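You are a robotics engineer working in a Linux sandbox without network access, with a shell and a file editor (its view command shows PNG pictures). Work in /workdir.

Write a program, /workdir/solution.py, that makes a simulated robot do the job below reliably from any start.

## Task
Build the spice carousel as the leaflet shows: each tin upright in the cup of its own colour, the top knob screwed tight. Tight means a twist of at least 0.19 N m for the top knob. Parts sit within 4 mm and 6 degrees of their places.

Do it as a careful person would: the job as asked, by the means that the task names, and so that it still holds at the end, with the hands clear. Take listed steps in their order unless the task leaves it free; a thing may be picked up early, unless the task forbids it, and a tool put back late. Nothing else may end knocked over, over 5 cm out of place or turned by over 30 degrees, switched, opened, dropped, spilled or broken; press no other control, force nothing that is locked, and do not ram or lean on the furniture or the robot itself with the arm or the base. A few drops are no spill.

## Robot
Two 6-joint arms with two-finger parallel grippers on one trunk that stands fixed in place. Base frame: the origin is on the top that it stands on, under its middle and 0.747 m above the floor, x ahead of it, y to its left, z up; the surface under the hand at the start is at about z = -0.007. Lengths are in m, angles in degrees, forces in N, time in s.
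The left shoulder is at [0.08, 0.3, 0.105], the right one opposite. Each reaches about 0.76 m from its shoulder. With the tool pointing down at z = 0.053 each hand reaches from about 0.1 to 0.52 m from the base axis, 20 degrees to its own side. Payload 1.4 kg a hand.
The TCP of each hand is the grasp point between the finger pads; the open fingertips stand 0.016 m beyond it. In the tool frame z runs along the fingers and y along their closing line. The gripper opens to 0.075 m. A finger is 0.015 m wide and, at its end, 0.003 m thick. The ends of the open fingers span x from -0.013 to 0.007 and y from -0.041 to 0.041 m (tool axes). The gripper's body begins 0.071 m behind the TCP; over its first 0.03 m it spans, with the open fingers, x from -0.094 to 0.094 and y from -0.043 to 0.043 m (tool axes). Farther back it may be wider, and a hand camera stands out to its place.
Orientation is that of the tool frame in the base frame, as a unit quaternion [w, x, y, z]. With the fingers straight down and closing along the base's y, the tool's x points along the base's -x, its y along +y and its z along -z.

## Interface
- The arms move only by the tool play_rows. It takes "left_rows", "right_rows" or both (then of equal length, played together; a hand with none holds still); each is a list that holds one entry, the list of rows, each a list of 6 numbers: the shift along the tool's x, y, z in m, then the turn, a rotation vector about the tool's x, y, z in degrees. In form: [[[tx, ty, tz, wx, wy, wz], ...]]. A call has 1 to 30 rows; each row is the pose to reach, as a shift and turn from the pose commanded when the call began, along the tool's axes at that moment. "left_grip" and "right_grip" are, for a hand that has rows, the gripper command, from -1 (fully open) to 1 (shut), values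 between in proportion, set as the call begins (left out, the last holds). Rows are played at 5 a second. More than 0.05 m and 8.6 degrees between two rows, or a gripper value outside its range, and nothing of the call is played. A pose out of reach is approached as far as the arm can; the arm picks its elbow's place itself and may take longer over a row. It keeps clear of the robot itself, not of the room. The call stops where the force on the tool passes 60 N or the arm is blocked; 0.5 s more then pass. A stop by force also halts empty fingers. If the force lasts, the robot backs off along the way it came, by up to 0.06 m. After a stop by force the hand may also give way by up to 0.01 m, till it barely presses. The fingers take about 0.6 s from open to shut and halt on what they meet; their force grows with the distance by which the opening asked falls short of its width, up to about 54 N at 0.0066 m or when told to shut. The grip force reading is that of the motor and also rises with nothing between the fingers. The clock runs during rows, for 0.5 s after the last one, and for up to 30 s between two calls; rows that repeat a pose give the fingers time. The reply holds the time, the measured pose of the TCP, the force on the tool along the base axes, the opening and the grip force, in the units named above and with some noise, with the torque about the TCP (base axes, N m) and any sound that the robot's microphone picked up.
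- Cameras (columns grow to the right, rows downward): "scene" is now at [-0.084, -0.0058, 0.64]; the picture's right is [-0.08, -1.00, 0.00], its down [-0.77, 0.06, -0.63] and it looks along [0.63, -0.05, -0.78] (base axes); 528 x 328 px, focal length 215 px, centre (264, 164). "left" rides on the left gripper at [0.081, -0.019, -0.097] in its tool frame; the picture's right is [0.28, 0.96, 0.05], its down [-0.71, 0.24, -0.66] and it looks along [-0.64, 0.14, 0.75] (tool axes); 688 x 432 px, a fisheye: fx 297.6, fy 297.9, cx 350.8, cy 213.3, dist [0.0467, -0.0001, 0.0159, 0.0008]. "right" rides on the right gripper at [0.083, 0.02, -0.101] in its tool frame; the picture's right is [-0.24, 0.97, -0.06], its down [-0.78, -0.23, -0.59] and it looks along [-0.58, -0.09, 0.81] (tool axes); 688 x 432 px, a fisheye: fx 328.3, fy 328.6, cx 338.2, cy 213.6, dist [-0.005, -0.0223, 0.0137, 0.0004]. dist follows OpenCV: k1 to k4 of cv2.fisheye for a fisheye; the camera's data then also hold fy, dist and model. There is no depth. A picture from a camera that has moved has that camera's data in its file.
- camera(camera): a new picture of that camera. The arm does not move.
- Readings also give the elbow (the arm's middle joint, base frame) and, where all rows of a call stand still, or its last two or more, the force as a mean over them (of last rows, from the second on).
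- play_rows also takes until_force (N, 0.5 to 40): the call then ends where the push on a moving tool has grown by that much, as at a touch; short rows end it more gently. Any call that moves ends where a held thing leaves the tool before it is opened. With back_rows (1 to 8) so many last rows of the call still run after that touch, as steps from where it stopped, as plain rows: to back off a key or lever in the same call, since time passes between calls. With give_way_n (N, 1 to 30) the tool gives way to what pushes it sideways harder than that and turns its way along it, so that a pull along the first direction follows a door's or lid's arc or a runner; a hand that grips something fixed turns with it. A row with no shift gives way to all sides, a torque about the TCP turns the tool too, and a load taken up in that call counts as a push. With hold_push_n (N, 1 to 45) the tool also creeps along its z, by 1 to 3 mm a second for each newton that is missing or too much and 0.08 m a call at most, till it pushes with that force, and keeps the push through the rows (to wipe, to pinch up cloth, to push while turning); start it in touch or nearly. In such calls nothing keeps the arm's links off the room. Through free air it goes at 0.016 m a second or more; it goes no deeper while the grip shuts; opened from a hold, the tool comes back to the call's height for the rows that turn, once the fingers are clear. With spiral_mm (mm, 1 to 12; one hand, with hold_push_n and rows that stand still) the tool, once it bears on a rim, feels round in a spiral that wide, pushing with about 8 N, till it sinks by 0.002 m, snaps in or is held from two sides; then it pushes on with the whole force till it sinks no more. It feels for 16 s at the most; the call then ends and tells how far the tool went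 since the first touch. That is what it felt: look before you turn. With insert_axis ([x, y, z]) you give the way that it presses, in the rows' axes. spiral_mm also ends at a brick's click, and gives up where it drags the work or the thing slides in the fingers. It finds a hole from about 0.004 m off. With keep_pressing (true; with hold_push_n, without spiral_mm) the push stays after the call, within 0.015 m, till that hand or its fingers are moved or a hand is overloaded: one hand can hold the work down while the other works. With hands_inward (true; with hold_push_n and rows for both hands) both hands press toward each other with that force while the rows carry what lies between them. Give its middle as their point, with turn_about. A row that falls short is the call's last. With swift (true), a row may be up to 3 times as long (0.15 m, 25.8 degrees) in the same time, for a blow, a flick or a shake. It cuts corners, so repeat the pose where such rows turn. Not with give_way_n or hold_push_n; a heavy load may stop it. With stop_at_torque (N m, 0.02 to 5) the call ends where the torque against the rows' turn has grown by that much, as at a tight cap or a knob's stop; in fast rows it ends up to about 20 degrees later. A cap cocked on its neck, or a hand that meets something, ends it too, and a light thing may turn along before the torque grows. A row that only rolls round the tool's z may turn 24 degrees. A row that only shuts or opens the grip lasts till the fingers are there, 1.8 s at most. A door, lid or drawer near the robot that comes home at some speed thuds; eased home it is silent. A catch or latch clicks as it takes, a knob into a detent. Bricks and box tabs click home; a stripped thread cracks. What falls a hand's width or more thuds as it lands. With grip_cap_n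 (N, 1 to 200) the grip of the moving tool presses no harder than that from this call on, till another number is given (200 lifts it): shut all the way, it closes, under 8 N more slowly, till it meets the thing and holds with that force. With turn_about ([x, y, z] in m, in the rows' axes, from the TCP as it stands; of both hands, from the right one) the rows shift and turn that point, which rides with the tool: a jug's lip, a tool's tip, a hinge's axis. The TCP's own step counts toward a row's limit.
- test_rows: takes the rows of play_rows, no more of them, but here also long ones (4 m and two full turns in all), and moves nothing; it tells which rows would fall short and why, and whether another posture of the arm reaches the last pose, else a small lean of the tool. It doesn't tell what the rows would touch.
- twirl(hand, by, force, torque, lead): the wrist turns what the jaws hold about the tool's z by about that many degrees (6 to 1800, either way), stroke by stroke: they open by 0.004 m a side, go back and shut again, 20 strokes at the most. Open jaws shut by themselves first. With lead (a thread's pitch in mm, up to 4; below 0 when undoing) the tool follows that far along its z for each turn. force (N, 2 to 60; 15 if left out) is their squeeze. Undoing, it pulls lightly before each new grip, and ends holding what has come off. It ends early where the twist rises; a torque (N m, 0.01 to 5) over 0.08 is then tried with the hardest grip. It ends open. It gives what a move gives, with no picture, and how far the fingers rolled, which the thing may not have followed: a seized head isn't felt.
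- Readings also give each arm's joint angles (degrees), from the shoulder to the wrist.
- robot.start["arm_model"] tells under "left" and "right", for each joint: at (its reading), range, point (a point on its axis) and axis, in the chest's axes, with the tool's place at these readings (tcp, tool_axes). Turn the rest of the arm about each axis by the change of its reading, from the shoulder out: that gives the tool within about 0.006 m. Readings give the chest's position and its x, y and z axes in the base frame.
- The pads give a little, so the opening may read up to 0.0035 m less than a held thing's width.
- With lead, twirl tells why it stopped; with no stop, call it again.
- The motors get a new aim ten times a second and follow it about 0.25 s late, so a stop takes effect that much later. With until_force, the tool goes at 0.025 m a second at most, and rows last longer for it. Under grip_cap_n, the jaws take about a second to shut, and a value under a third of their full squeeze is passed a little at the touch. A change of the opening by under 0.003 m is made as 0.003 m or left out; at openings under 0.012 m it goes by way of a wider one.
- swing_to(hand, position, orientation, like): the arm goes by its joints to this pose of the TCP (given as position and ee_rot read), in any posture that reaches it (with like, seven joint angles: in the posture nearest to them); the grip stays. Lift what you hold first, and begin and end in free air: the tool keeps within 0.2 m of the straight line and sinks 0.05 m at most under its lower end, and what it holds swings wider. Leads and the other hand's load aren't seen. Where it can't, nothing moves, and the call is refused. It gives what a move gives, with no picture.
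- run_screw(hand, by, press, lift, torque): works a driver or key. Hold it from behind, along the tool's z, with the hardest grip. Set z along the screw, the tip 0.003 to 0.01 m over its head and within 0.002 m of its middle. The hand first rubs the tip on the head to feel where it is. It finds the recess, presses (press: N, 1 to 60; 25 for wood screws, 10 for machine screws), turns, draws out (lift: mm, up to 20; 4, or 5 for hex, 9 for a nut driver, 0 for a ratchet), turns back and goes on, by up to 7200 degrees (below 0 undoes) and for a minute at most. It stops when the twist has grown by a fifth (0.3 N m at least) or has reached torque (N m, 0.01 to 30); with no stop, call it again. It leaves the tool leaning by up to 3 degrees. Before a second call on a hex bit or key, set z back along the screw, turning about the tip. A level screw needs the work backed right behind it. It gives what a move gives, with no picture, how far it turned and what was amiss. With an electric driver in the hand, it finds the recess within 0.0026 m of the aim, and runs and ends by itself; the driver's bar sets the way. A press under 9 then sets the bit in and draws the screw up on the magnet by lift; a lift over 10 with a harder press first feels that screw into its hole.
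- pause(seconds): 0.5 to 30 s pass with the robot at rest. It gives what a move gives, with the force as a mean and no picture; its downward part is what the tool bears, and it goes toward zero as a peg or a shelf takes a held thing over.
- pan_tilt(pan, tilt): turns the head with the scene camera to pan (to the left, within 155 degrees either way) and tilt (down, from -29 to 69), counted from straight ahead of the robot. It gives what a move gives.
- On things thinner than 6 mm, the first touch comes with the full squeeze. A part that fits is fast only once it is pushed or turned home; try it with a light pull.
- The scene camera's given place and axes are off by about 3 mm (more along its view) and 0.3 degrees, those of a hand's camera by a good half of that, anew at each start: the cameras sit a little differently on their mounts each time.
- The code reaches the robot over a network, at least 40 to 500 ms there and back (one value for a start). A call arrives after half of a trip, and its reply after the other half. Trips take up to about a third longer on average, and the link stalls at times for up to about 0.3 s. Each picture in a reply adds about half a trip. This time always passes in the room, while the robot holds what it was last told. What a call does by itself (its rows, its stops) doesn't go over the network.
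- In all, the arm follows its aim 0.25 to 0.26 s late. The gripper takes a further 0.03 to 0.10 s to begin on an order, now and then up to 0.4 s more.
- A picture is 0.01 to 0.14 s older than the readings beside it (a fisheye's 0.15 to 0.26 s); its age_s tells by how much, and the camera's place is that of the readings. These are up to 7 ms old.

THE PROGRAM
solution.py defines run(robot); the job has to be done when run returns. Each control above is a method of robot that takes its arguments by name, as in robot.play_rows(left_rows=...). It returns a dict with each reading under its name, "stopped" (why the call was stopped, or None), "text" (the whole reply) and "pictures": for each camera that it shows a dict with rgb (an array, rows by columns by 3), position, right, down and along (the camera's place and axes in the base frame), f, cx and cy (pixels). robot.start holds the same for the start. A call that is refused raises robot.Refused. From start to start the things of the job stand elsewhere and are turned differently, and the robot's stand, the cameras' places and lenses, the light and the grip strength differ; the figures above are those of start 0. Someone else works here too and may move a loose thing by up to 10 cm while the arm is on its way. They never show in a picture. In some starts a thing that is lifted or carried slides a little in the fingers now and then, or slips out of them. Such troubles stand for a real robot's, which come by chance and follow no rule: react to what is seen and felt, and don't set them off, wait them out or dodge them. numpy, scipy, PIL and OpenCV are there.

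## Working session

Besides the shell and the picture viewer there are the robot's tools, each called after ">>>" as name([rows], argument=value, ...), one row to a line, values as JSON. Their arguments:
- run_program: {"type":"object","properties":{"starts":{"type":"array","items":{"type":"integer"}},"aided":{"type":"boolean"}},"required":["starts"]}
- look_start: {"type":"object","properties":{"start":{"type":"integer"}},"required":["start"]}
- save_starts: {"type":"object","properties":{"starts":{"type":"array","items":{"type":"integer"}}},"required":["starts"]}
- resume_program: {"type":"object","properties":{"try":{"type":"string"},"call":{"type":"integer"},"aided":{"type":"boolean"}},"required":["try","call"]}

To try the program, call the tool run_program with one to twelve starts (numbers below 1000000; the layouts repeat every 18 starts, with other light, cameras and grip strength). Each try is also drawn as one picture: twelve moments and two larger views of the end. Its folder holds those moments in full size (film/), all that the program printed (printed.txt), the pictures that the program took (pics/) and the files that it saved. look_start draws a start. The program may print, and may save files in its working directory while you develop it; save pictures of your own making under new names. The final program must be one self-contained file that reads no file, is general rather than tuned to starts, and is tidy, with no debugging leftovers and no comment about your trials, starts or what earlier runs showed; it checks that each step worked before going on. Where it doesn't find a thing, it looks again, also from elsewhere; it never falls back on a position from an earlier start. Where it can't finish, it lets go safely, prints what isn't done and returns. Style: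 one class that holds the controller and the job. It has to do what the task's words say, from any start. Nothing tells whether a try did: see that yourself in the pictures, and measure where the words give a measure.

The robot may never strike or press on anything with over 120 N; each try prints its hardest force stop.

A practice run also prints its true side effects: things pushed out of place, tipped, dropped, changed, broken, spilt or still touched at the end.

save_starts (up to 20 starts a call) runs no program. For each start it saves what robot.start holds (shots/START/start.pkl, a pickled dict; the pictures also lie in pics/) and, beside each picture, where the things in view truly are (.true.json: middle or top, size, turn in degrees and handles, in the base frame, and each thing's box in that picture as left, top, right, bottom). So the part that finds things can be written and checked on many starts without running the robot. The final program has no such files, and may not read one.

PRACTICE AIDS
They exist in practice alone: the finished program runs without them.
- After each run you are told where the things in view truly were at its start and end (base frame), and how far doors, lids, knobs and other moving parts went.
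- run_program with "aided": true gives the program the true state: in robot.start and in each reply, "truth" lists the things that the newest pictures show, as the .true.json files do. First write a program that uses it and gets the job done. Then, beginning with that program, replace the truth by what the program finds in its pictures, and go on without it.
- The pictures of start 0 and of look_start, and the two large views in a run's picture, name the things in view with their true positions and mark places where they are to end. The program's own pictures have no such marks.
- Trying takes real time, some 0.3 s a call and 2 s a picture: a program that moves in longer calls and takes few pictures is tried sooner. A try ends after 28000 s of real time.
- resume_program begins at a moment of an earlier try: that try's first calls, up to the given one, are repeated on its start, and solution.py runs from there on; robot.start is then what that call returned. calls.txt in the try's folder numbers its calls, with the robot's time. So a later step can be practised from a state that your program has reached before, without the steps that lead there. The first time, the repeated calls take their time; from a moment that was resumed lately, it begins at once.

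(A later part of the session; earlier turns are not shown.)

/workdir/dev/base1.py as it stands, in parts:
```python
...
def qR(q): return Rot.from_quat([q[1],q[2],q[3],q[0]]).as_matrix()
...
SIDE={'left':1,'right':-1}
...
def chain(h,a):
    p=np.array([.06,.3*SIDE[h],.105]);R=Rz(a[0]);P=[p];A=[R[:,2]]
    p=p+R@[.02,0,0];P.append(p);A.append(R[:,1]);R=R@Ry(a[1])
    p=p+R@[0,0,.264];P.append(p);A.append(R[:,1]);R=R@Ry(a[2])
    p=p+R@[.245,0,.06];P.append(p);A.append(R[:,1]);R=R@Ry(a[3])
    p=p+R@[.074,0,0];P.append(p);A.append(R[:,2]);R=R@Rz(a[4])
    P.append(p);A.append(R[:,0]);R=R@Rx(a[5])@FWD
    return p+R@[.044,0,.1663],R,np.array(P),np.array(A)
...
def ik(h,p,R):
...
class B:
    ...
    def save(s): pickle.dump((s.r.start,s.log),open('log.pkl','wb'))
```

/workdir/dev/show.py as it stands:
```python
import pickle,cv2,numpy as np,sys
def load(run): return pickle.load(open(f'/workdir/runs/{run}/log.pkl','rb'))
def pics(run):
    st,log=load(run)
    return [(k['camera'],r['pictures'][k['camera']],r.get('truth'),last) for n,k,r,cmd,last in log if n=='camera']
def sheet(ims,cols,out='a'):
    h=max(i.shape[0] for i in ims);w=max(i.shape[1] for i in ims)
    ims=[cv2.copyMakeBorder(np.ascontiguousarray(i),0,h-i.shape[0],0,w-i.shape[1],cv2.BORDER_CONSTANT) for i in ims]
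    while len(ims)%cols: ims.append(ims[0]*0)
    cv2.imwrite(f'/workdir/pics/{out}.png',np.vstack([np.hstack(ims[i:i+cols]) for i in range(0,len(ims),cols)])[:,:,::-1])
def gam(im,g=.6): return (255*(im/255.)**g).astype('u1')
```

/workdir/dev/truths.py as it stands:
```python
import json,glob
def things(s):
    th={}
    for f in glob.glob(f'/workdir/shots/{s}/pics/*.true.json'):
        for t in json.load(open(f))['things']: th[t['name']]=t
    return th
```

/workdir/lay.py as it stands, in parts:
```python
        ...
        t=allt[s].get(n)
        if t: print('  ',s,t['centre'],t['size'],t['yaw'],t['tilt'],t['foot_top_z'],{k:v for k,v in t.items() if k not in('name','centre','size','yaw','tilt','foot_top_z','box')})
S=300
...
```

View /workdir/pics/a.png

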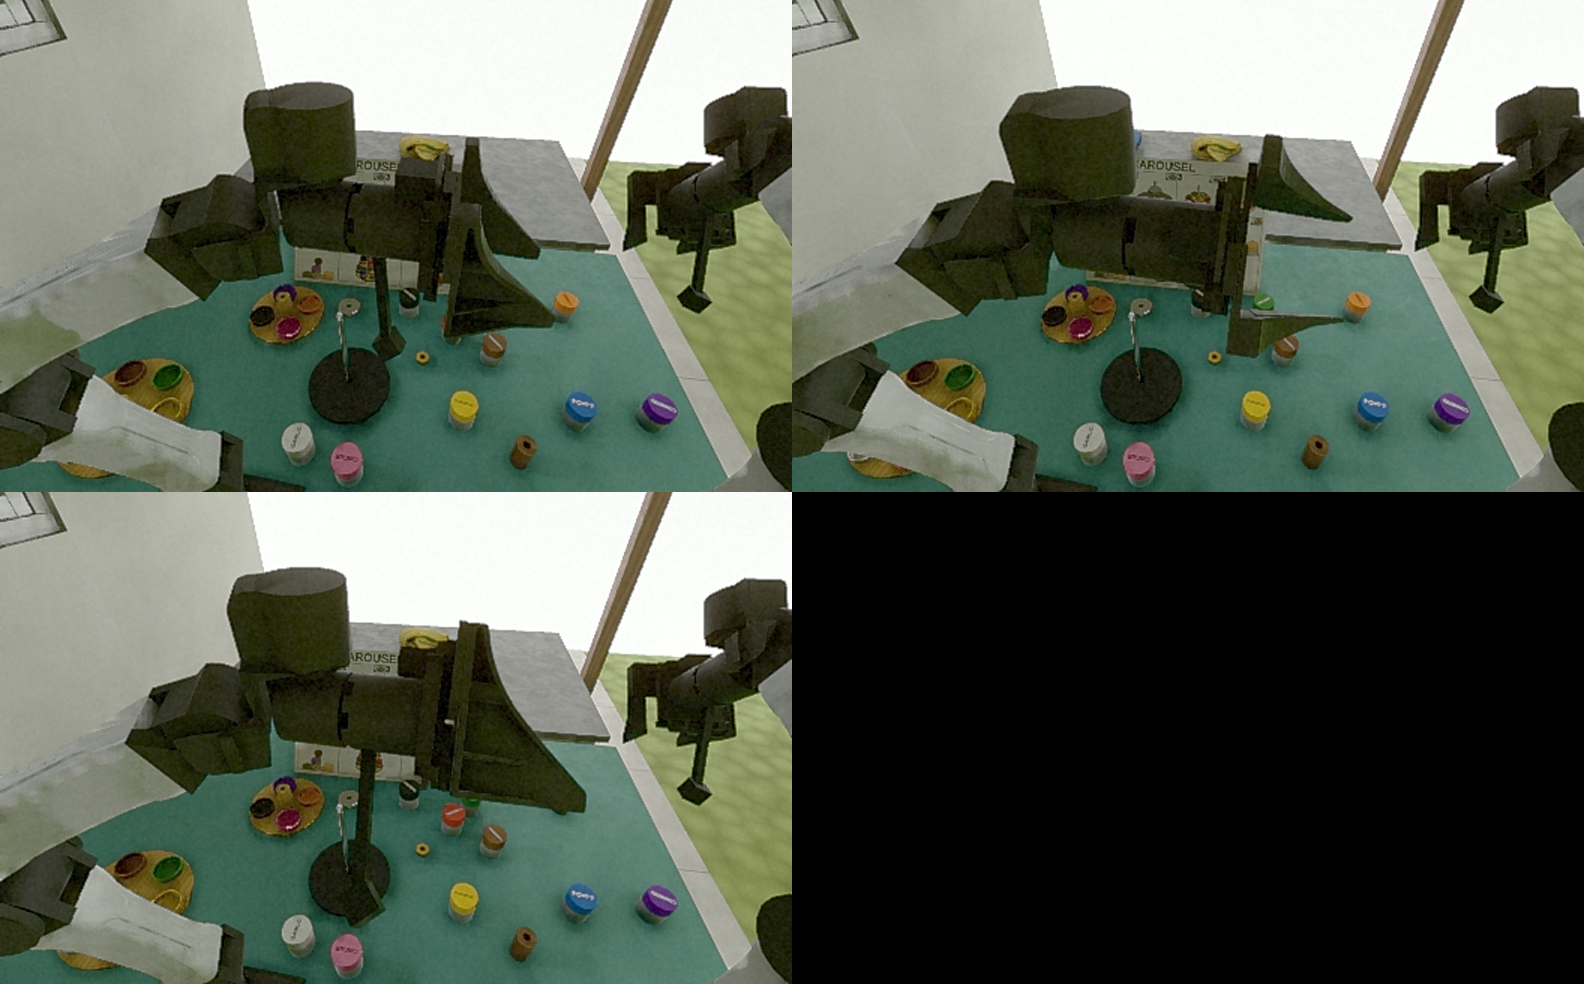

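View /workdir/pics/b.png

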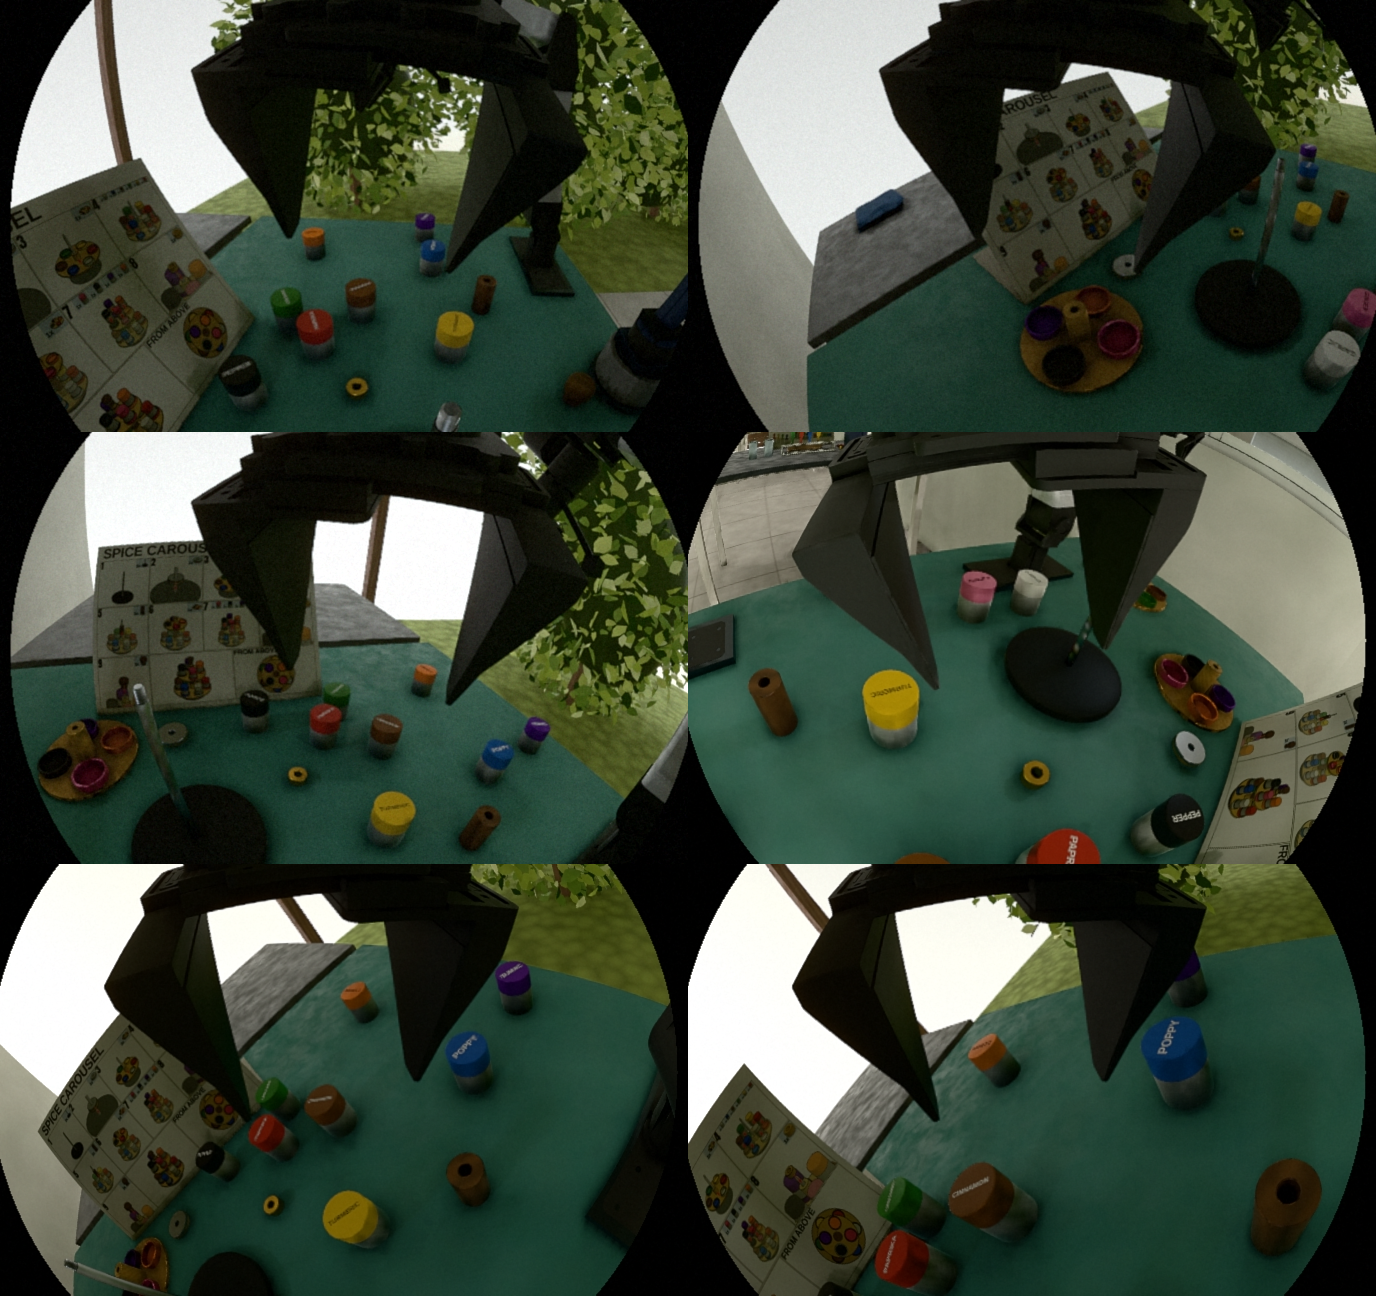

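```bash
cd /workdir/dev; ls ../runs/005_start19/pics | head -12; python3 -c "
from show import *
P=pics('005_start19')
for p in P[:6]: print(p[0],sum('box' in t for t in p[2]),len(p[2]),[k for k in p[1]])
print({t['name'] for p in P for t in p[2]})
from base1 import *
c=P[2][1];l=P[2][3]
p=np.array(l['left_position']);R=qR(l['left_ee_rot'])
print(R.T@(c['position']-p))
zz,xx=np.meshgrid(np.arange(-.28,.04,.0004),np.arange(-.16,.12,.0004))
W=np.stack([xx,xx*0,zz],-1)@R.T+p-c['position']
u=c['cx']+c['f']*(W@c['right'])/(W@c['along']);v=c['cy']+c['f']*(W@c['down'])/(W@c['along'])
im=cv2.remap(gam(c['rgb']),u.astype('f4'),v.astype('f4'),cv2.INTER_CUBIC)
im[::50]=(255,0,0);im[:,::50]=(255,0,0);im[400]=(255,255,0);im[:,700]=(255,255,0)
sheet([im],1)
for s in range(0,36,3):
  d=pickle.load(open(f'../shots/{s}/start.pkl','rb'));o=''
  for h in SIDE:
    c=d['pictures'][h];R=qR(d[h+'_ee_rot']);o+=str((R.T@(c['position']-d[h+'_position'])).round(3))+str((R.T@c['along']).round(2))
  print(o)
"
```

```text
000_left.json
000_left.png
000_right.json
000_right.png
000_scene.json
000_scene.png
010_scene.json
010_scene.png
012_scene.json
012_scene.png
014_scene.json
014_scene.png
scene 0 16 ['position', 'right', 'down', 'along', 'f', 'cx', 'cy', 'age_s', 'rgb']
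scene 0 16 ['position', 'right', 'down', 'along', 'f', 'cx', 'cy', 'age_s', 'rgb']
scene 0 16 ['position', 'right', 'down', 'along', 'f', 'cx', 'cy', 'age_s', 'rgb']
left 0 16 ['position', 'right', 'down', 'along', 'f', 'cx', 'cy', 'fy', 'dist', 'model', 'age_s', 'rgb']
left 0 16 ['position', 'right', 'down', 'along', 'f', 'cx', 'cy', 'fy', 'dist', 'model', 'age_s', 'rgb']
left 0 16 ['position', 'right', 'down', 'along', 'f', 'cx', 'cy', 'fy', 'dist', 'model', 'age_s', 'rgb']
{'cinnamon tin', 'spacer column', 'carousel base', 'brass collar', 'oregano tin', 'cumin tin', 'sumac tin', 'ball race', 'turmeric tin', 'large turntable', 'small turntable', 'paprika tin', 'poppy tin', 'pepper tin', 'ginger tin', 'garlic tin'}
[ 0.00591235 -0.27034847 -0.06615437]
[ 0.08  -0.019 -0.097][-0.64  0.14  0.75][ 0.081  0.021 -0.101][-0.58 -0.09  0.81]
[ 0.084 -0.012 -0.097][-0.62  0.08  0.78][ 0.076  0.018 -0.099][-0.63 -0.16  0.76]
[ 0.08  -0.022 -0.094][-0.63  0.11  0.77][ 0.084  0.013 -0.099][-0.7  -0.17  0.7 ]
[ 0.084 -0.017 -0.1  ][-0.63  0.14  0.76][ 0.084  0.018 -0.101][-0.68 -0.13  0.72]
[ 0.077 -0.017 -0.094][-0.65  0.1   0.76][ 0.074  0.015 -0.098][-0.67 -0.09  0.74]
[ 0.08  -0.014 -0.1  ][-0.63  0.12  0.76][ 0.083  0.012 -0.097][-0.68 -0.09  0.72]
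[ 0.082 -0.02  -0.098][-0.68  0.08  0.73][ 0.079  0.016 -0.099][-0.58 -0.12  0.8 ]
[ 0.078 -0.018 -0.098][-0.65  0.2   0.74][ 0.081  0.017 -0.098][-0.67 -0.19  0.71]
[ 0.078 -0.017 -0.095][-0.71  0.1   0.7 ][ 0.085  0.018 -0.1  ][-0.63 -0.17  0.76]
[ 0.083 -0.013 -0.095][-0.64  0.11  0.76][ 0.081  0.011 -0.096][-0.58 -0.18  0.79]
[ 0.084 -0.013 -0.096][-0.64  0.11  0.76][ 0.084  0.013 -0.098][-0.6  -0.17  0.78]
[ 0.08  -0.021 -0.097][-0.68  0.15  0.71][ 0.079  0.013 -0.098][-0.64 -0.06  0.77]
```

View /workdir/pics/a.png

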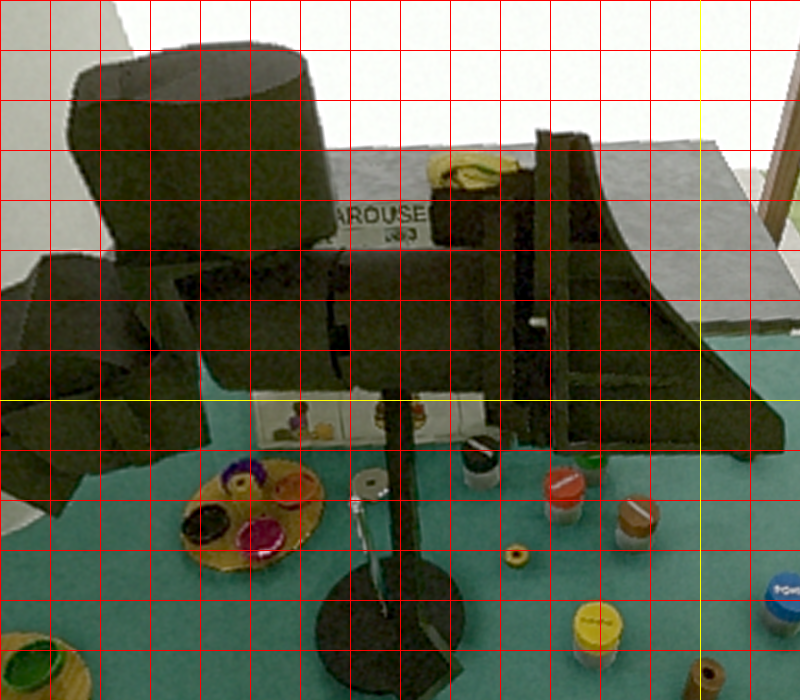

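```bash
cd /workdir/dev; python3 -c "import matplotlib; print(matplotlib.__version__)"; pip list 2>/dev/null | head -40; cat > col.py <<'E'
from show import *
from truths import *
names=['paprika','turmeric','oregano','cinnamon','poppy','garlic','cumin','sumac','pepper','ginger']
def proj(c,P):
    W=np.asarray(P)-c['position']
    return np.stack([c['cx']+c['f']*(W@c['right'])/(W@c['along']),c['cy']+c['f']*(W@c['down'])/(W@c['along'])],-1)
rows=[]
for s in range(0,36,2):
    d=pickle.load(open(f'../shots/{s}/start.pkl','rb'));c=d['pictures']['scene'];th=things(s)
    for n in [x+' tin' for x in names]+['ball race','brass collar','spacer column']:
        if n not in th: rows.append(np.zeros((80,80,3),'u1'));continue
        u=proj(c,th[n]['centre'])
        rows.append(cv2.resize(cv2.getRectSubPix(c['rgb'],(32,32),tuple(u-.5)),(80,80),interpolation=cv2.INTER_CUBIC))
rows=[rows[j*13+i] for i in range(13) for j in range(18)]
sheet(rows,18)
E
python3 col.py
```

```text
Traceback (most recent call last):
  File "<string>", line 1, in <module>
    import matplotlib; print(matplotlib.__version__)
    ^^^^^^^^^^^^^^^^^
ModuleNotFoundError: No module named 'matplotlib'
```

View /workdir/pics/a.png

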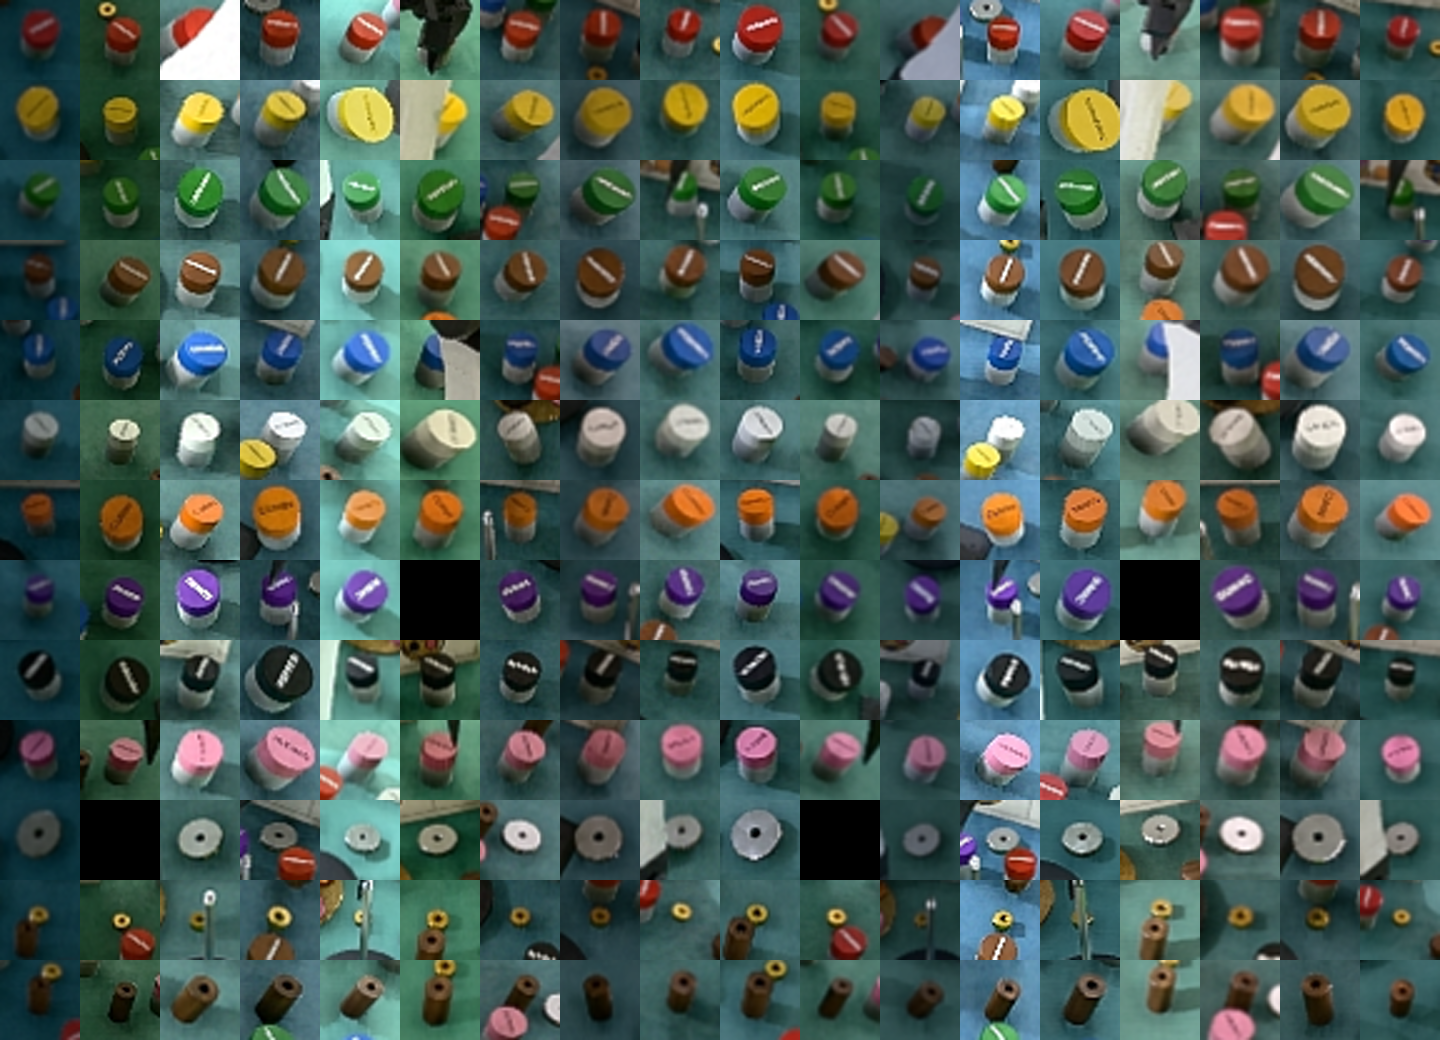

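```bash
cd /workdir/dev; cat > col2.py <<'E'
from show import *
from truths import *
from col import proj,names
C=[];T=[]
a=np.linspace(0,6.28,24,endpoint=False)
for s in range(36):
    d=pickle.load(open(f'../shots/{s}/start.pkl','rb'));c=d['pictures']['scene'];th=things(s)
    im=c['rgb'].astype('f4');row=[]
    def smp(P):
        u=proj(c,P).astype('f4')-.5
        return cv2.remap(im,u[None,:,0],u[None,:,1],cv2.INTER_LINEAR)[0]
    for n in [x+' tin' for x in names]+['ball race','brass collar','spacer column','carousel base','small turntable']:
        if n not in th: row.append([np.nan]*3);continue
        t=th[n];r=t['size'][0]*(.36 if n!='small turntable' else .15);z=t['foot_top_z'][1] if t['size'][0]<.1 else t['foot_top_z'][0]+.01
        row.append(np.median(smp(np.c_[t['centre'][0]+r*np.cos(a),t['centre'][1]+r*np.sin(a),a*0+z]),0))
    g=np.mgrid[.12:.5:.01,-.2:.2:.01,0:1].reshape(3,-1).T
    row.append(np.median(smp(g),0));C.append(row)
C=np.array(C);np.save('C.npy',C)
ref=np.nanmedian(C,0)
g=np.nanmedian((C[:,:10]+10)/(ref[:10]+10),1)
print(np.c_[g,C[:,-1]].round(2)[:12])
N=(C+10)/g[:,None]-10
for i,n in enumerate(names+['race','collar','spacer','base','wood','table']): print(n,ref[i].round(),np.nanpercentile(N[:,i],[10,90],axis=0).round().ravel())
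E
python3 col2.py
cat > vis0.py <<'E'
from base1 import *
from show import *
from scipy.optimize import least_squares
names=['paprika','turmeric','oregano','cinnamon','poppy','garlic','cumin','sumac','pepper','ginger']
REF=np.nanmedian(np.load('/workdir/dev/C.npy'),0)
class View:
    def __init__(s,c):
        s.c=c;s.im=c['rgb'].astype('f4');s.p=np.array(c['position'])
        U,_,V=np.linalg.svd(np.c_[c['right'],c['down'],c['along']]);s.R=U@V
    def pix(s,X):
        c=s.c;r=np.hypot(X[...,0],X[...,1])+1e-12
        if 'dist' in c:
            t=np.arctan2(r,X[...,2]);t2=np.minimum(t*t,2);k=c['dist'];m=t*(1+t2*(k[0]+t2*(k[1]+t2*(k[2]+t2*k[3]))))/r
        else: m=1/np.maximum(X[...,2],1e-3)
        return np.stack([c['cx']-.5+c['f']*m*X[...,0],c['cy']-.5+c.get('fy',c['f'])*m*X[...,1]],-1)
    def proj(s,P): return s.pix((P-s.p)@s.R)
    def smp(s,u,im=None):
        sh=u.shape[:-1];u=u.reshape(-1,sh[-1],2).astype('f4')
        return cv2.remap(s.im if im is None else im,u[...,0],u[...,1],cv2.INTER_LINEAR).reshape(*sh,-1)
def outline(cam,c,r,z0,z1,n=36):
    a=np.linspace(0,2*np.pi,n,endpoint=False);d=np.c_[np.cos(a),np.sin(a),0*a];t=np.c_[-np.sin(a),np.cos(a),0*a]
    P=np.r_[c[:2],0]+r*d;f=((cam-P)*d).sum(1)>0
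    P[:,2]=np.where(f,z0,z1);return P,t,f
def edges(v,P,T,L):
    u=v.proj(P);t=v.proj(P+T*1e-4)-u;t/=np.linalg.norm(t,axis=1)[:,None];n=np.c_[t[:,1],-t[:,0]]
    o=np.arange(-L-1,L+1.01,.5)
    S=sum(v.smp(u[:,None]+k*t[:,None]+o[None,:,None]*n[:,None]) for k in(-1,0,1))/3
    g=np.linalg.norm(S[:,4:]-S[:,:-4],axis=2);o=o[2:-2]
    i=np.clip((g*np.exp(-.5*(o/L)**2)).argmax(1),1,len(o)-2);k=np.arange(len(i))
    a,b,c=g[k,i-1],g[k,i],g[k,i+1];d=o[i]+.5*np.clip(.5*(a-c)/np.minimum(a-2*b+c,-1e-6),-1,1)
    return u+d[:,None]*n,n,b
E
cat > pose0.py <<'E'
from vis0 import *
import sys
out={}
for run in ('005_start19','005_start37'):
  res=[];ims=[]
  for cam,c,tr,last in pics(run):
    if cam=='scene': continue
    v=View(c);th={t['name']:t for t in tr};s=th['large turntable']['size'][0]/.208
    L=np.array([th[n+' tin']['centre'][:2]+[th[n+' tin']['foot_top_z'][1]] for n in names])
    a=np.linspace(0,6.28,8,endpoint=False);ring=np.c_[np.cos(a),np.sin(a),0*a]*.018
    P=(L[:,None]+np.r_[ring,ring-[0,0,.016]]);p0,R0=v.p.copy(),v.R.copy()
    rng=np.random.default_rng(0);m=np.zeros(6);S=np.diag([.008]*3+[.06]*3)**2
    def score(x):
        R=Rot.from_rotvec(x[:,3:]).as_matrix()@R0
        X=np.einsum('kni,kij->knj',P.reshape(-1,3)[None]-(p0+x[:,None,:3]),R)
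        col=v.smp(v.pix(X)).reshape(len(x),10,-1,3)+6
        r=REF[:10]+10
        d=np.linalg.norm(col/col.sum(-1,keepdims=True)-(r/r.sum(-1,keepdims=True))[None,:,None],axis=-1)
        return np.exp(-(d/.11)**2).mean(2)*np.array([1,1,1,1,1,0,1,1,0,1])
    for it in range(10):
        x=rng.multivariate_normal(m,S,3000 if it==0 else 600);e=x[np.argsort(-score(x).sum(1))[:30]];m=e.mean(0);S=np.cov(e.T)*1.2+S*.1
    vis=score(m[None])[0]>.35
    if vis.sum()<4: print('few');continue
    x=np.r_[m,.022,.02]
    def setp(x): v.p=p0+x[:3];v.R=Rot.from_rotvec(x[3:6]).as_matrix()@R0
    for LL in (5,3,2,2):
        setp(x);cp=v.p.copy()
        def mod(x):
            O=[outline(cp,l,x[6]*s,l[2]-x[7]*s,l[2]) for l in L[vis]];return np.vstack([o[0] for o in O]),np.vstack([o[1] for o in O])
        u,n,g=edges(v,*mod(x),LL)
        def f(x): setp(x);return ((v.proj(mod(x)[0])-u)*n).sum(1)[g>8]
        r=least_squares(f,x,loss='cauchy',f_scale=.5,x_scale=.01);x=r.x
    setp(x)
    pt=np.array(last[cam+'_position']);dR=Rot.from_rotvec(x[3:6]).as_matrix();dt=v.p+dR@(pt-p0)-pt
    print(cam,vis.sum(),(dt*1000).round(1),np.degrees(x[3:6]).round(1),(x[6:]*1000).round(1),np.median(abs(r.fun)).round(2),'dq',(ik(cam,pt+dt,dR@qR(last[cam+'_ee_rot']))-ik(cam,pt,qR(last[cam+'_ee_rot']))).round(1))
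    res.append((cam,last,p0,R0,x,r.jac,v.c,vis,L))
  out[run]=res
pickle.dump(out,open('poses.pkl','wb'))
E
python3 pose0.py
```

```text
[[  0.57   0.56   0.62  14.5   49.52  57.08]
 [  0.71   0.65   0.61  28.72  49.69  52.84]
 [  0.79   0.76   0.65  27.92  61.49  39.85]
 [  0.97   0.95   1.13  45.25  85.66 100.13]
 [  1.31   1.39   1.59  77.98 111.54 105.65]
 [  1.07   1.08   1.05  55.46  81.18  72.05]
 [  1.09   1.07   1.04  57.95  89.76  95.82]
 [  0.91   0.87   0.81  33.69  76.78  66.3 ]
 [  1.44   1.46   1.77 114.84 175.37 168.09]
 [  0.59   0.56   0.5   19.05  50.79  47.57]
 [  1.06   1.12   0.88  59.71 108.11  79.09]
 [  0.92   1.03   0.99  49.85  86.04  83.77]]
paprika [134.  50.  33.] [114.  38.  21. 160.  82.  64.]
turmeric [193. 166.  47.] [172. 148.  26. 205. 182.  76.]
oregano [ 54. 103.  48.] [ 36.  87.  29.  67. 123.  70.]
cinnamon [97. 66. 43.] [ 87.  60.  32. 115.  97.  76.]
poppy [ 47.  89. 135.] [ 25.  67. 115.  82. 106. 168.]
garlic [192. 196. 181.] [169. 168. 145. 221. 234. 243.]
cumin [181. 109.  41.] [159.  93.  20. 215. 130.  67.]
sumac [ 83.  58. 118.] [ 68.  42. 103. 104.  87. 137.]
pepper [26. 32. 27.] [17. 22. 18. 37. 48. 39.]
ginger [187. 122. 135.] [163. 105. 119. 206. 142. 167.]
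race [127. 126. 117.] [ 95.  94.  82. 150. 149. 150.]
collar [111. 108.  61.] [ 78.  76.  41. 170. 148. 108.]
spacer [70. 63. 41.] [50. 46. 25. 90. 80. 60.]
base [23. 26. 26.] [17. 20. 17. 34. 40. 38.]
wood [63. 40. 11.] [49. 32.  5. 84. 56. 26.]
table [57. 86. 79.] [ 38.  79.  67.  65. 100. 106.]
left 7 [-6.   2.2  2.9] [-0.9 -0.5  2.4] [21.5 20.3] 0.24 dq [ 0.9 -1.6  0.8 -0.3 -0.4 -1.9]
left 8 [-2.7 -1.7  1.5] [-0.1 -0.1  2.1] [21.6 20.4] 0.21 dq [-0.9 -0.6  0.4 -0.7  1.1 -2.9]
left 8 [-0.9 -3.  -0.5] [-0.  -0.   2.1] [21.6 20.3] 0.2 dq [-0.8 -0.2  0.5 -0.7  1.3 -2.7]
left 5 [-5.4 -0.   2.7] [-0.8 -1.4  2.2] [21.7 20.5] 0.18 dq [ 0.9 -1.6  0.9 -0.6 -0.7 -1.7]
left 7 [-2.  -3.9 -1.2] [ 0.  -0.   2.1] [22.  19.5] 0.26 dq [-1.2  0.2  0.1 -0.3  1.5 -2.9]
left 8 [-3.6 -4.5 -1. ] [-0.6 -0.2  1.8] [21.7 20.3] 0.22 dq [-1.3  0.1  0.2 -0.3  1.1 -2.9]
left 8 [-2.1 -4.4 -0. ] [-0.5 -0.1  2. ] [21.5 20.4] 0.22 dq [-1.5  0.3 -0.1 -0.3  1.6 -3.2]
left 6 [-5.1 -4.   2.5] [-0.5 -0.4  1.8] [21.8 20.4] 0.25 dq [-2.2 -0.3 -0.3  0.1  1.9 -3.5]
left 8 [-3.3 -3.5  1. ] [-0.2 -0.3  2. ] [21.7 20.3] 0.21 dq [-1.2 -0.6  0.5 -0.7  1.2 -2.9]
left 5 [-5.6 -4.8  2.2] [-0.8 -0.8  1.9] [21.7 20.4] 0.19 dq [-2.2 -1.   0.4 -0.3  1.6 -3.7]
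left 8 [-4.5 -0.9  1.7] [-0.4 -0.1  2.2] [22.  19.5] 0.24 dq [-1.2 -0.7  0.4 -0.4  1.6 -3. ]
left 8 [-4.1 -2.2  0.9] [-0.5 -0.1  2.1] [21.8 19.7] 0.2 dq [-1.  -0.5  0.6 -0.7  1.2 -2.9]
left 8 [-3.9 -4.5 -0.6] [-0.5 -0.4  2. ] [21.6 20.4] 0.23 dq [-2.1 -0.6  0.8 -1.   1.8 -3.8]
left 8 [-0.7 -1.7 -0.2] [-0.1 -0.   2.1] [21.9 19.5] 0.23 dq [-0.8 -0.5  0.6 -0.6  1.4 -2.6]
left 7 [-5.9 -4.7  1.8] [-0.9 -0.4  1.9] [21.9 19.9] 0.21 dq [-2.6 -0.5  0.1 -0.3  1.9 -4.1]
left 6 [-6.1 -4.7  1.7] [-0.5 -0.6  2. ] [21.9 20.2] 0.23 dq [-2.1 -0.3  0.1 -0.1  1.8 -3.7]
few
right 4 [-2.5 -0.9 -2.8] [-1.9 -1.5  2. ] [21.5 20.8] 0.13 dq [ 0.9 -1.   0.8 -0.4 -1.2 -2. ]
right 4 [-0.3 -0.2  0.6] [-0.8 -0.5  2.2] [21.6 20.8] 0.15 dq [ 0.5 -0.8  0.7 -0.4 -0.5 -1.8]
right 5 [-0.3 -2.2 -0.1] [-1.4 -1.5  2.3] [21.9 19.8] 0.15 dq [ 0.9 -0.3  0.1 -0.  -1.6 -1.9]
few
right 4 [ -2.6   4.2 -11.2] [-6.9 -3.   2.8] [20.2 22.4] 0.37 dq [ 7.  -2.7  6.2 -5.  -8.5  0.3]
few
right 4 [-1.  -0.6  0.7] [-2.1 -0.9  2.1] [21.7 20.6] 0.13 dq [ 1.6 -0.7  0.4 -0.1 -1.8 -1.4]
few
right 7 [-2.7  0.  -2.9] [-1.9 -1.8  2.1] [21.7 20.8] 0.21 dq [ 2.2 -0.3  0.4 -0.2 -2.3 -1.2]
few
right 4 [-3.  -0.  -1.5] [-2.5 -0.7  2. ] [21.7 20.6] 0.12 dq [ 1.4 -0.1  0.   0.3 -1.7 -2. ]
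right 8 [-1.8 -1.1 -2.3] [-2.4 -1.1  1.9] [21.6 20.7] 0.22 dq [ 0.9  0.3  0.1  0.1 -1.7 -2. ]
right 4 [ -2.3  14.5 -21. ] [-3.7 -5.   0.3] [18.7 27.6] 0.26 dq [ 4.7  1.2  3.7 -5.5 -6.8  3.3]
right 4 [ 1.3 -1.6 -0.6] [-1.9 -0.7  2.5] [21.6 21. ] 0.08 dq [ 0.7 -0.1  0.2 -0.3 -1.4 -2.3]
right 4 [-0.5 -1.3  1.4] [-1.9 -0.3  2. ] [21.6 21. ] 0.13 dq [ 1.1 -0.4  0.2  0.1 -1.5 -1.5]
left 6 [-5.6  3.8  2.7] [-0.7 -0.6  2.4] [21.8 19.6] 0.22 dq [ 1.2 -1.5  0.8 -0.4 -0.3 -1.6]
left 6 [-3.   0.9  0.7] [-0.2  0.   2.1] [21.5 20.1] 0.19 dq [-0.3 -1.1  1.1 -0.9  0.7 -2.4]
left 7 [-2.  -3.1  0.1] [-0.1  0.1  1.8] [21.3 20.3] 0.12 dq [-0.8 -0.2  0.3 -0.5  1.1 -2.5]
left 4 [-3.5  2.7 -0.3] [-1.3 -0.5  2.2] [21.8 20. ] 0.18 dq [ 1.4 -0.4  0.3 -0.1 -1.  -1.2]
left 8 [-4.4 -4.3 -1.1] [-0.3 -0.2  2.1] [21.7 19.7] 0.2 dq [-1.7 -0.3  0.8 -0.8  1.8 -3.4]
left 7 [-4.7 -4.6 -0.6] [-0.7 -0.   1.9] [21.3 20.2] 0.16 dq [-1.3 -0.   0.2 -0.2  1.  -3.1]
left 8 [-5.9 -3.6 -0.7] [-0.7 -0.1  1.7] [21.5 20.1] 0.21 dq [-2.3 -0.4  0.6 -0.4  1.8 -3.6]
left 6 [-5.6 -2.5 -0.6] [-0.9 -0.4  1.8] [21.3 20.4] 0.18 dq [-1.7 -1.1  1.1 -0.7  1.4 -3.3]
left 5 [-1.4 -2.3  0.1] [-0.4 -0.   1.7] [21.1 20.3] 0.11 dq [-0.5 -0.4  0.5 -0.7  0.5 -2.2]
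left 5 [-5.3 -1.8  2.4] [-1.1 -0.6  1.9] [21.7 19.7] 0.2 dq [-1.  -1.   0.2 -0.1  0.7 -2.9]
left 7 [-3.1  1.3  0.3] [-0.5  0.1  2.1] [21.6 19.8] 0.19 dq [-0.5 -0.8  0.8 -0.6  1.  -2.5]
left 6 [-3.3  1.  -0. ] [-0.4  0.1  2.1] [21.7 19.8] 0.17 dq [-0.5 -0.8  1.1 -0.6  0.8 -2.5]
left 4 [-3.9 -1.7  1.9] [-0.5 -0.5  2.1] [21.7 19.8] 0.11 dq [-1.5 -0.7  0.2 -0.4  1.5 -3.3]
left 8 [-3.5 -2.5  1. ] [-0.4 -0.3  2. ] [21.8 19.6] 0.26 dq [-1.4 -1.   0.9 -0.9  1.7 -3. ]
left 6 [-6.3 -4.4 -0.6] [-0.9 -0.1  1.9] [21.4 19.9] 0.2 dq [-2.5 -0.7  0.7 -0.5  1.6 -4.1]
left 4 [-5.9 -2.5  1.1] [-0.7 -0.4  1.8] [21.5 20.2] 0.08 dq [-1.5 -0.8  0.7 -0.4  1.2 -3.1]
few
right 4 [-2.  -2.2 -1.9] [-1.4 -1.4  1.7] [21.6 20.2] 0.14 dq [ 0.2 -0.9  0.7 -0.3 -0.6 -2.2]
right 7 [ 1.  -1.8  1.5] [-0.9 -0.6  2.2] [21.6 20.7] 0.15 dq [ 0.2 -0.5  0.3 -0.3 -0.6 -2.1]
right 5 [ 0.9 -3.  -0.4] [-1.3 -1.5  1.9] [21.5 20.4] 0.16 dq [ 0.5 -0.3  0.1 -0.1 -1.6 -1.8]
few
right 5 [-0.7 -1.5  2.5] [-1.7 -0.   1.9] [21.3 20.8] 0.15 dq [ 0.7 -0.5  0.1  0.2 -1.  -2. ]
few
right 6 [ 0.4 -2.1  0.5] [-1.7 -1.1  2.1] [21.4 21. ] 0.2 dq [ 0.7 -0.7  0.4 -0.4 -1.2 -2. ]
few
right 6 [-1.9 -1.1 -2.3] [-1.7 -1.9  1.7] [21.5 20.4] 0.13 dq [ 1.8 -0.5  0.4 -0.2 -2.2 -1.3]
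right 4 [ 0.4 -0.9  2.7] [-1.7 -0.9  2.2] [21.8 20.2] 0.11 dq [ 0.7 -0.4  0.2 -0.1 -1.2 -2.2]
right 5 [-2.5 -0.8 -2. ] [-2.4 -1.   1.6] [21.5 20.5] 0.14 dq [ 1.4 -0.4  0.5 -0.2 -2.  -1.7]
right 6 [-1.  -1.8 -1.7] [-2.3 -1.3  1.7] [21.5 20.6] 0.22 dq [ 0.8  0.1  0.2 -0.  -1.8 -1.9]
right 4 [ 2.6 -0.2  0.2] [-1.3 -1.5  2.4] [21.7 20.6] 0.18 dq [ 0.7  0.1 -0.  -0.3 -1.7 -1.9]
right 5 [ 2.3 -2.1  0.6] [-1.6 -0.7  2.5] [21.5 20.8] 0.16 dq [ 0.4  0.1 -0.3  0.  -1.  -2.5]
right 5 [ 0.4 -2.2  1.9] [-1.7 -0.5  1.9] [21.4 20.9] 0.21 dq [ 0.6 -0.5  0.1 -0.  -1.1 -1.8]
```

```bash
cd /workdir/dev; cat > pose1.py <<'E'
from vis0 import *
np.set_printoptions(suppress=True,linewidth=200)
out=pickle.load(open('poses.pkl','rb'))
def skew(v): return np.array([[0,-v[2],v[1]],[v[2],0,-v[0]],[-v[1],v[0],0]])
def cols(h,last,pc):
    p=np.array(last[h+'_position']);R=qR(last[h+'_ee_rot']);a=ik(h,p,R);_,_,P,A=chain(h,a)
    rot=lambda ax,pt:np.r_[np.cross(ax,pc-pt),ax];tr=lambda ax:np.r_[ax,0,0,0]
    coms=[((P[1]+P[2])/2,1.47,1),((P[2]+P[3])/2,.98,2),((P[3]+P[4])/2,.47,3),(P[4]+.03*R[:,2],.4,4),(P[4]+.09*R[:,2],.7,5)]
    tau=[sum(m*np.cross(c-P[j],[0,0,-9.81])@A[j] for c,m,k in coms if k>=j) for j in range(6)]
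    I=np.eye(3);d=np.pi/180
    return dict(off=[rot(A[j],P[j])*d for j in range(6)],flex=[rot(A[j],P[j])*tau[j]*d for j in (1,2,3,4)],
      cam=[tr(R[:,i])*.001 for i in range(3)]+[rot(R[:,i],pc)*d for i in range(3)],
      base=[tr(I[i])*.001 for i in range(3)],tilt=[rot(I[i],P[0])*d for i in range(2)],
      link=[tr((P[j+1]-P[j])/np.linalg.norm(P[j+1]-P[j]))*.001 for j in(1,2,3)],
      wrot=[rot(I[i],p)*d for i in range(3)],
      twist=[rot((P[j+1]-P[j])/np.linalg.norm(P[j+1]-P[j]),P[j])*d for j in (1,2,3)]+[rot(np.cross(A[j],(P[j+1]-P[j])/np.linalg.norm(P[j+1]-P[j])),P[j+1])*d for j in (1,2)])
for run,res in out.items():
  for h in SIDE:
    D=[]
    for cam,last,p0,R0,x,J,c,vis,L in res:
        if cam!=h or abs(x[6]-.0216)>.0008: continue
        b=J@(x-np.r_[np.zeros(6),.02165,.0203]);J=J[:,:6];C=np.linalg.inv(J.T@J);y=C@J.T@b
        D.append((cols(h,last,p0),y,np.linalg.cholesky(np.linalg.inv(C*1.0)).T))
    for keys in (['off','cam'],['off','cam','flex'],['off','cam','base'],['off','cam','base','tilt'],['off','cam','base','flex'],['off','cam','wrot'],['off','cam','flex','link','twist'],['off','cam','base','tilt','flex','link','twist','wrot']):
        A=np.vstack([W@np.array(sum((c[k] for k in keys),[])).T for c,y,W in D]);b=np.hstack([W@y for c,y,W in D])
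        x=np.linalg.solve(A.T@A+np.eye(A.shape[1])/4**2,A.T@b)
        print(run,h,keys,'rms',np.sqrt(((A@x-b)**2).sum()/(len(b)-A.shape[1])).round(2), x.round(1) if run=='005_start19' else '')
E
python3 pose1.py
```

```text
005_start19 left ['off', 'cam'] rms 3.64 [ 0.   1.1  0.5 -1.3 -0.1 -2.6  1.1 -2.3 -9.  -0.7 -0.4  0.6]
005_start19 left ['off', 'cam', 'flex'] rms 3.28 [ 0.2  1.  -3.5  0.9 -0.3 -2.9  1.3 -1.3  1.8 -0.7 -0.4  1.   0.   0.3  0.3  2. ]
005_start19 left ['off', 'cam', 'base'] rms 3.43 [  0.1   1.5  -1.5   0.2  -0.1  -2.9   0.7  -0.9 -11.7  -0.6  -0.3   0.9   0.5  -1.9 -10.2]
005_start19 left ['off', 'cam', 'base', 'tilt'] rms 2.5 [ 0.4  1.3 -1.  -0.2 -0.3 -1.1 -1.  -1.3 -9.4 -0.1 -0.2 -0.8 -2.6 -0.7 -9.4  0.5 -1. ]
005_start19 left ['off', 'cam', 'base', 'flex'] rms 3.25 [ 0.3  1.  -4.5  1.6 -0.3 -2.8  1.2 -1.1 -2.  -0.7 -0.4  1.   1.1 -2.2 -6.4  0.   0.4  0.1  1.7]
005_start19 left ['off', 'cam', 'wrot'] rms 3.33 [-0.3  1.1  0.7 -1.3 -0.2 -1.8  1.4 -2.3 -9.8 -0.4 -0.4  0.   0.2 -0.4  0.6]
005_start19 left ['off', 'cam', 'flex', 'link', 'twist'] rms 2.94 [-1.2  1.4 -0.9 -0.5  0.8 -1.4  1.4 -2.1 -1.9 -0.5 -0.5 -0.1  0.   0.1  0.   1.2 -0.6 -2.1 -4.2  0.8 -0.1  0.6 -0.2 -1.4]
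005_start19 left ['off', 'cam', 'base', 'tilt', 'flex', 'link', 'twist', 'wrot'] rms 2.07 [ 1.1  1.1 -1.4 -0.3  0.1 -1.1 -2.2 -1.1 -1.9 -0.2  0.  -0.8 -3.  -3.7 -6.4 -0.5 -1.3  0.1  0.2 -0.1  1.6 -0.6 -2.2 -4.1 -0.1 -0.8  0.7  0.1 -0.7  0.5 -0.2 -0.3]
005_start19 right ['off', 'cam'] rms 4.01 [ 0.3  0.1 -0.2  0.1 -0.6 -4.1  2.1  3.4  1.4  0.3 -0.6  1.5]
005_start19 right ['off', 'cam', 'flex'] rms 3.87 [ 0.3  0.3 -2.7  0.8 -0.6 -4.   2.4  3.2  2.6  0.4 -0.6  1.4 -0.   0.4 -0.6  0.1]
005_start19 right ['off', 'cam', 'base'] rms 3.11 [-0.1 -0.3  0.3  0.1 -0.6 -4.2  3.1  1.6 -1.3  0.2 -0.4  1.2  2.5  4.2 -0.8]
005_start19 right ['off', 'cam', 'base', 'tilt'] rms 3.08 [-0.2  0.3  0.3 -0.  -0.6 -4.3  2.   1.7 -2.4  0.2 -0.2  1.3  1.7  4.3 -2.3  0.2 -0.7]
005_start19 right ['off', 'cam', 'base', 'flex'] rms 2.93 [-0.4 -1.   3.2 -0.5 -0.6 -4.1  3.5  0.6 -3.4  0.2 -0.3  0.9  4.2  6.7 -0.5  0.1 -0.4  0.3  0. ]
005_start19 right ['off', 'cam', 'wrot'] rms 3.72 [ 0.3  0.6 -0.4  0.6 -0.6 -3.3  0.8  2.8 -0.3  0.5 -0.1  0.8  0.4 -1.1  0.1]
005_start19 right ['off', 'cam', 'flex', 'link', 'twist'] rms 3.34 [ 0.4 -0.2  2.8 -0.7 -1.  -2.7  3.8  1.   6.   0.4 -0.7  0.3 -0.  -0.3 -0.2  1.   0.8  3.4 -8.8 -0.3 -0.1 -0.7  0.6  0.2]
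005_start19 right ['off', 'cam', 'base', 'tilt', 'flex', 'link', 'twist', 'wrot'] rms 2.17 [ 1.1  0.4  3.1 -0.5 -1.  -2.3  1.9 -1.   1.   0.2  0.4 -0.8  4.   2.5  0.5 -0.4 -0.4 -0.  -0.3 -0.1  1.9  0.9  0.5 -7.6 -0.9 -0.  -1.3  0.5  0.6  0.7 -1.1 -1.3]
005_start37 left ['off', 'cam'] rms 4.05 
005_start37 left ['off', 'cam', 'flex'] rms 3.56 
005_start37 left ['off', 'cam', 'base'] rms 3.8 
005_start37 left ['off', 'cam', 'base', 'tilt'] rms 2.61 
005_start37 left ['off', 'cam', 'base', 'flex'] rms 3.51 
005_start37 left ['off', 'cam', 'wrot'] rms 3.48 
005_start37 left ['off', 'cam', 'flex', 'link', 'twist'] rms 3.08 
005_start37 left ['off', 'cam', 'base', 'tilt', 'flex', 'link', 'twist', 'wrot'] rms 2.09 
005_start37 right ['off', 'cam'] rms 3.91 
005_start37 right ['off', 'cam', 'flex'] rms 3.9 
005_start37 right ['off', 'cam', 'base'] rms 2.95 
005_start37 right ['off', 'cam', 'base', 'tilt'] rms 2.43 
005_start37 right ['off', 'cam', 'base', 'flex'] rms 2.6 
005_start37 right ['off', 'cam', 'wrot'] rms 2.89 
005_start37 right ['off', 'cam', 'flex', 'link', 'twist'] rms 3.07 
005_start37 right ['off', 'cam', 'base', 'tilt', 'flex', 'link', 'twist', 'wrot'] rms 2.15 
```

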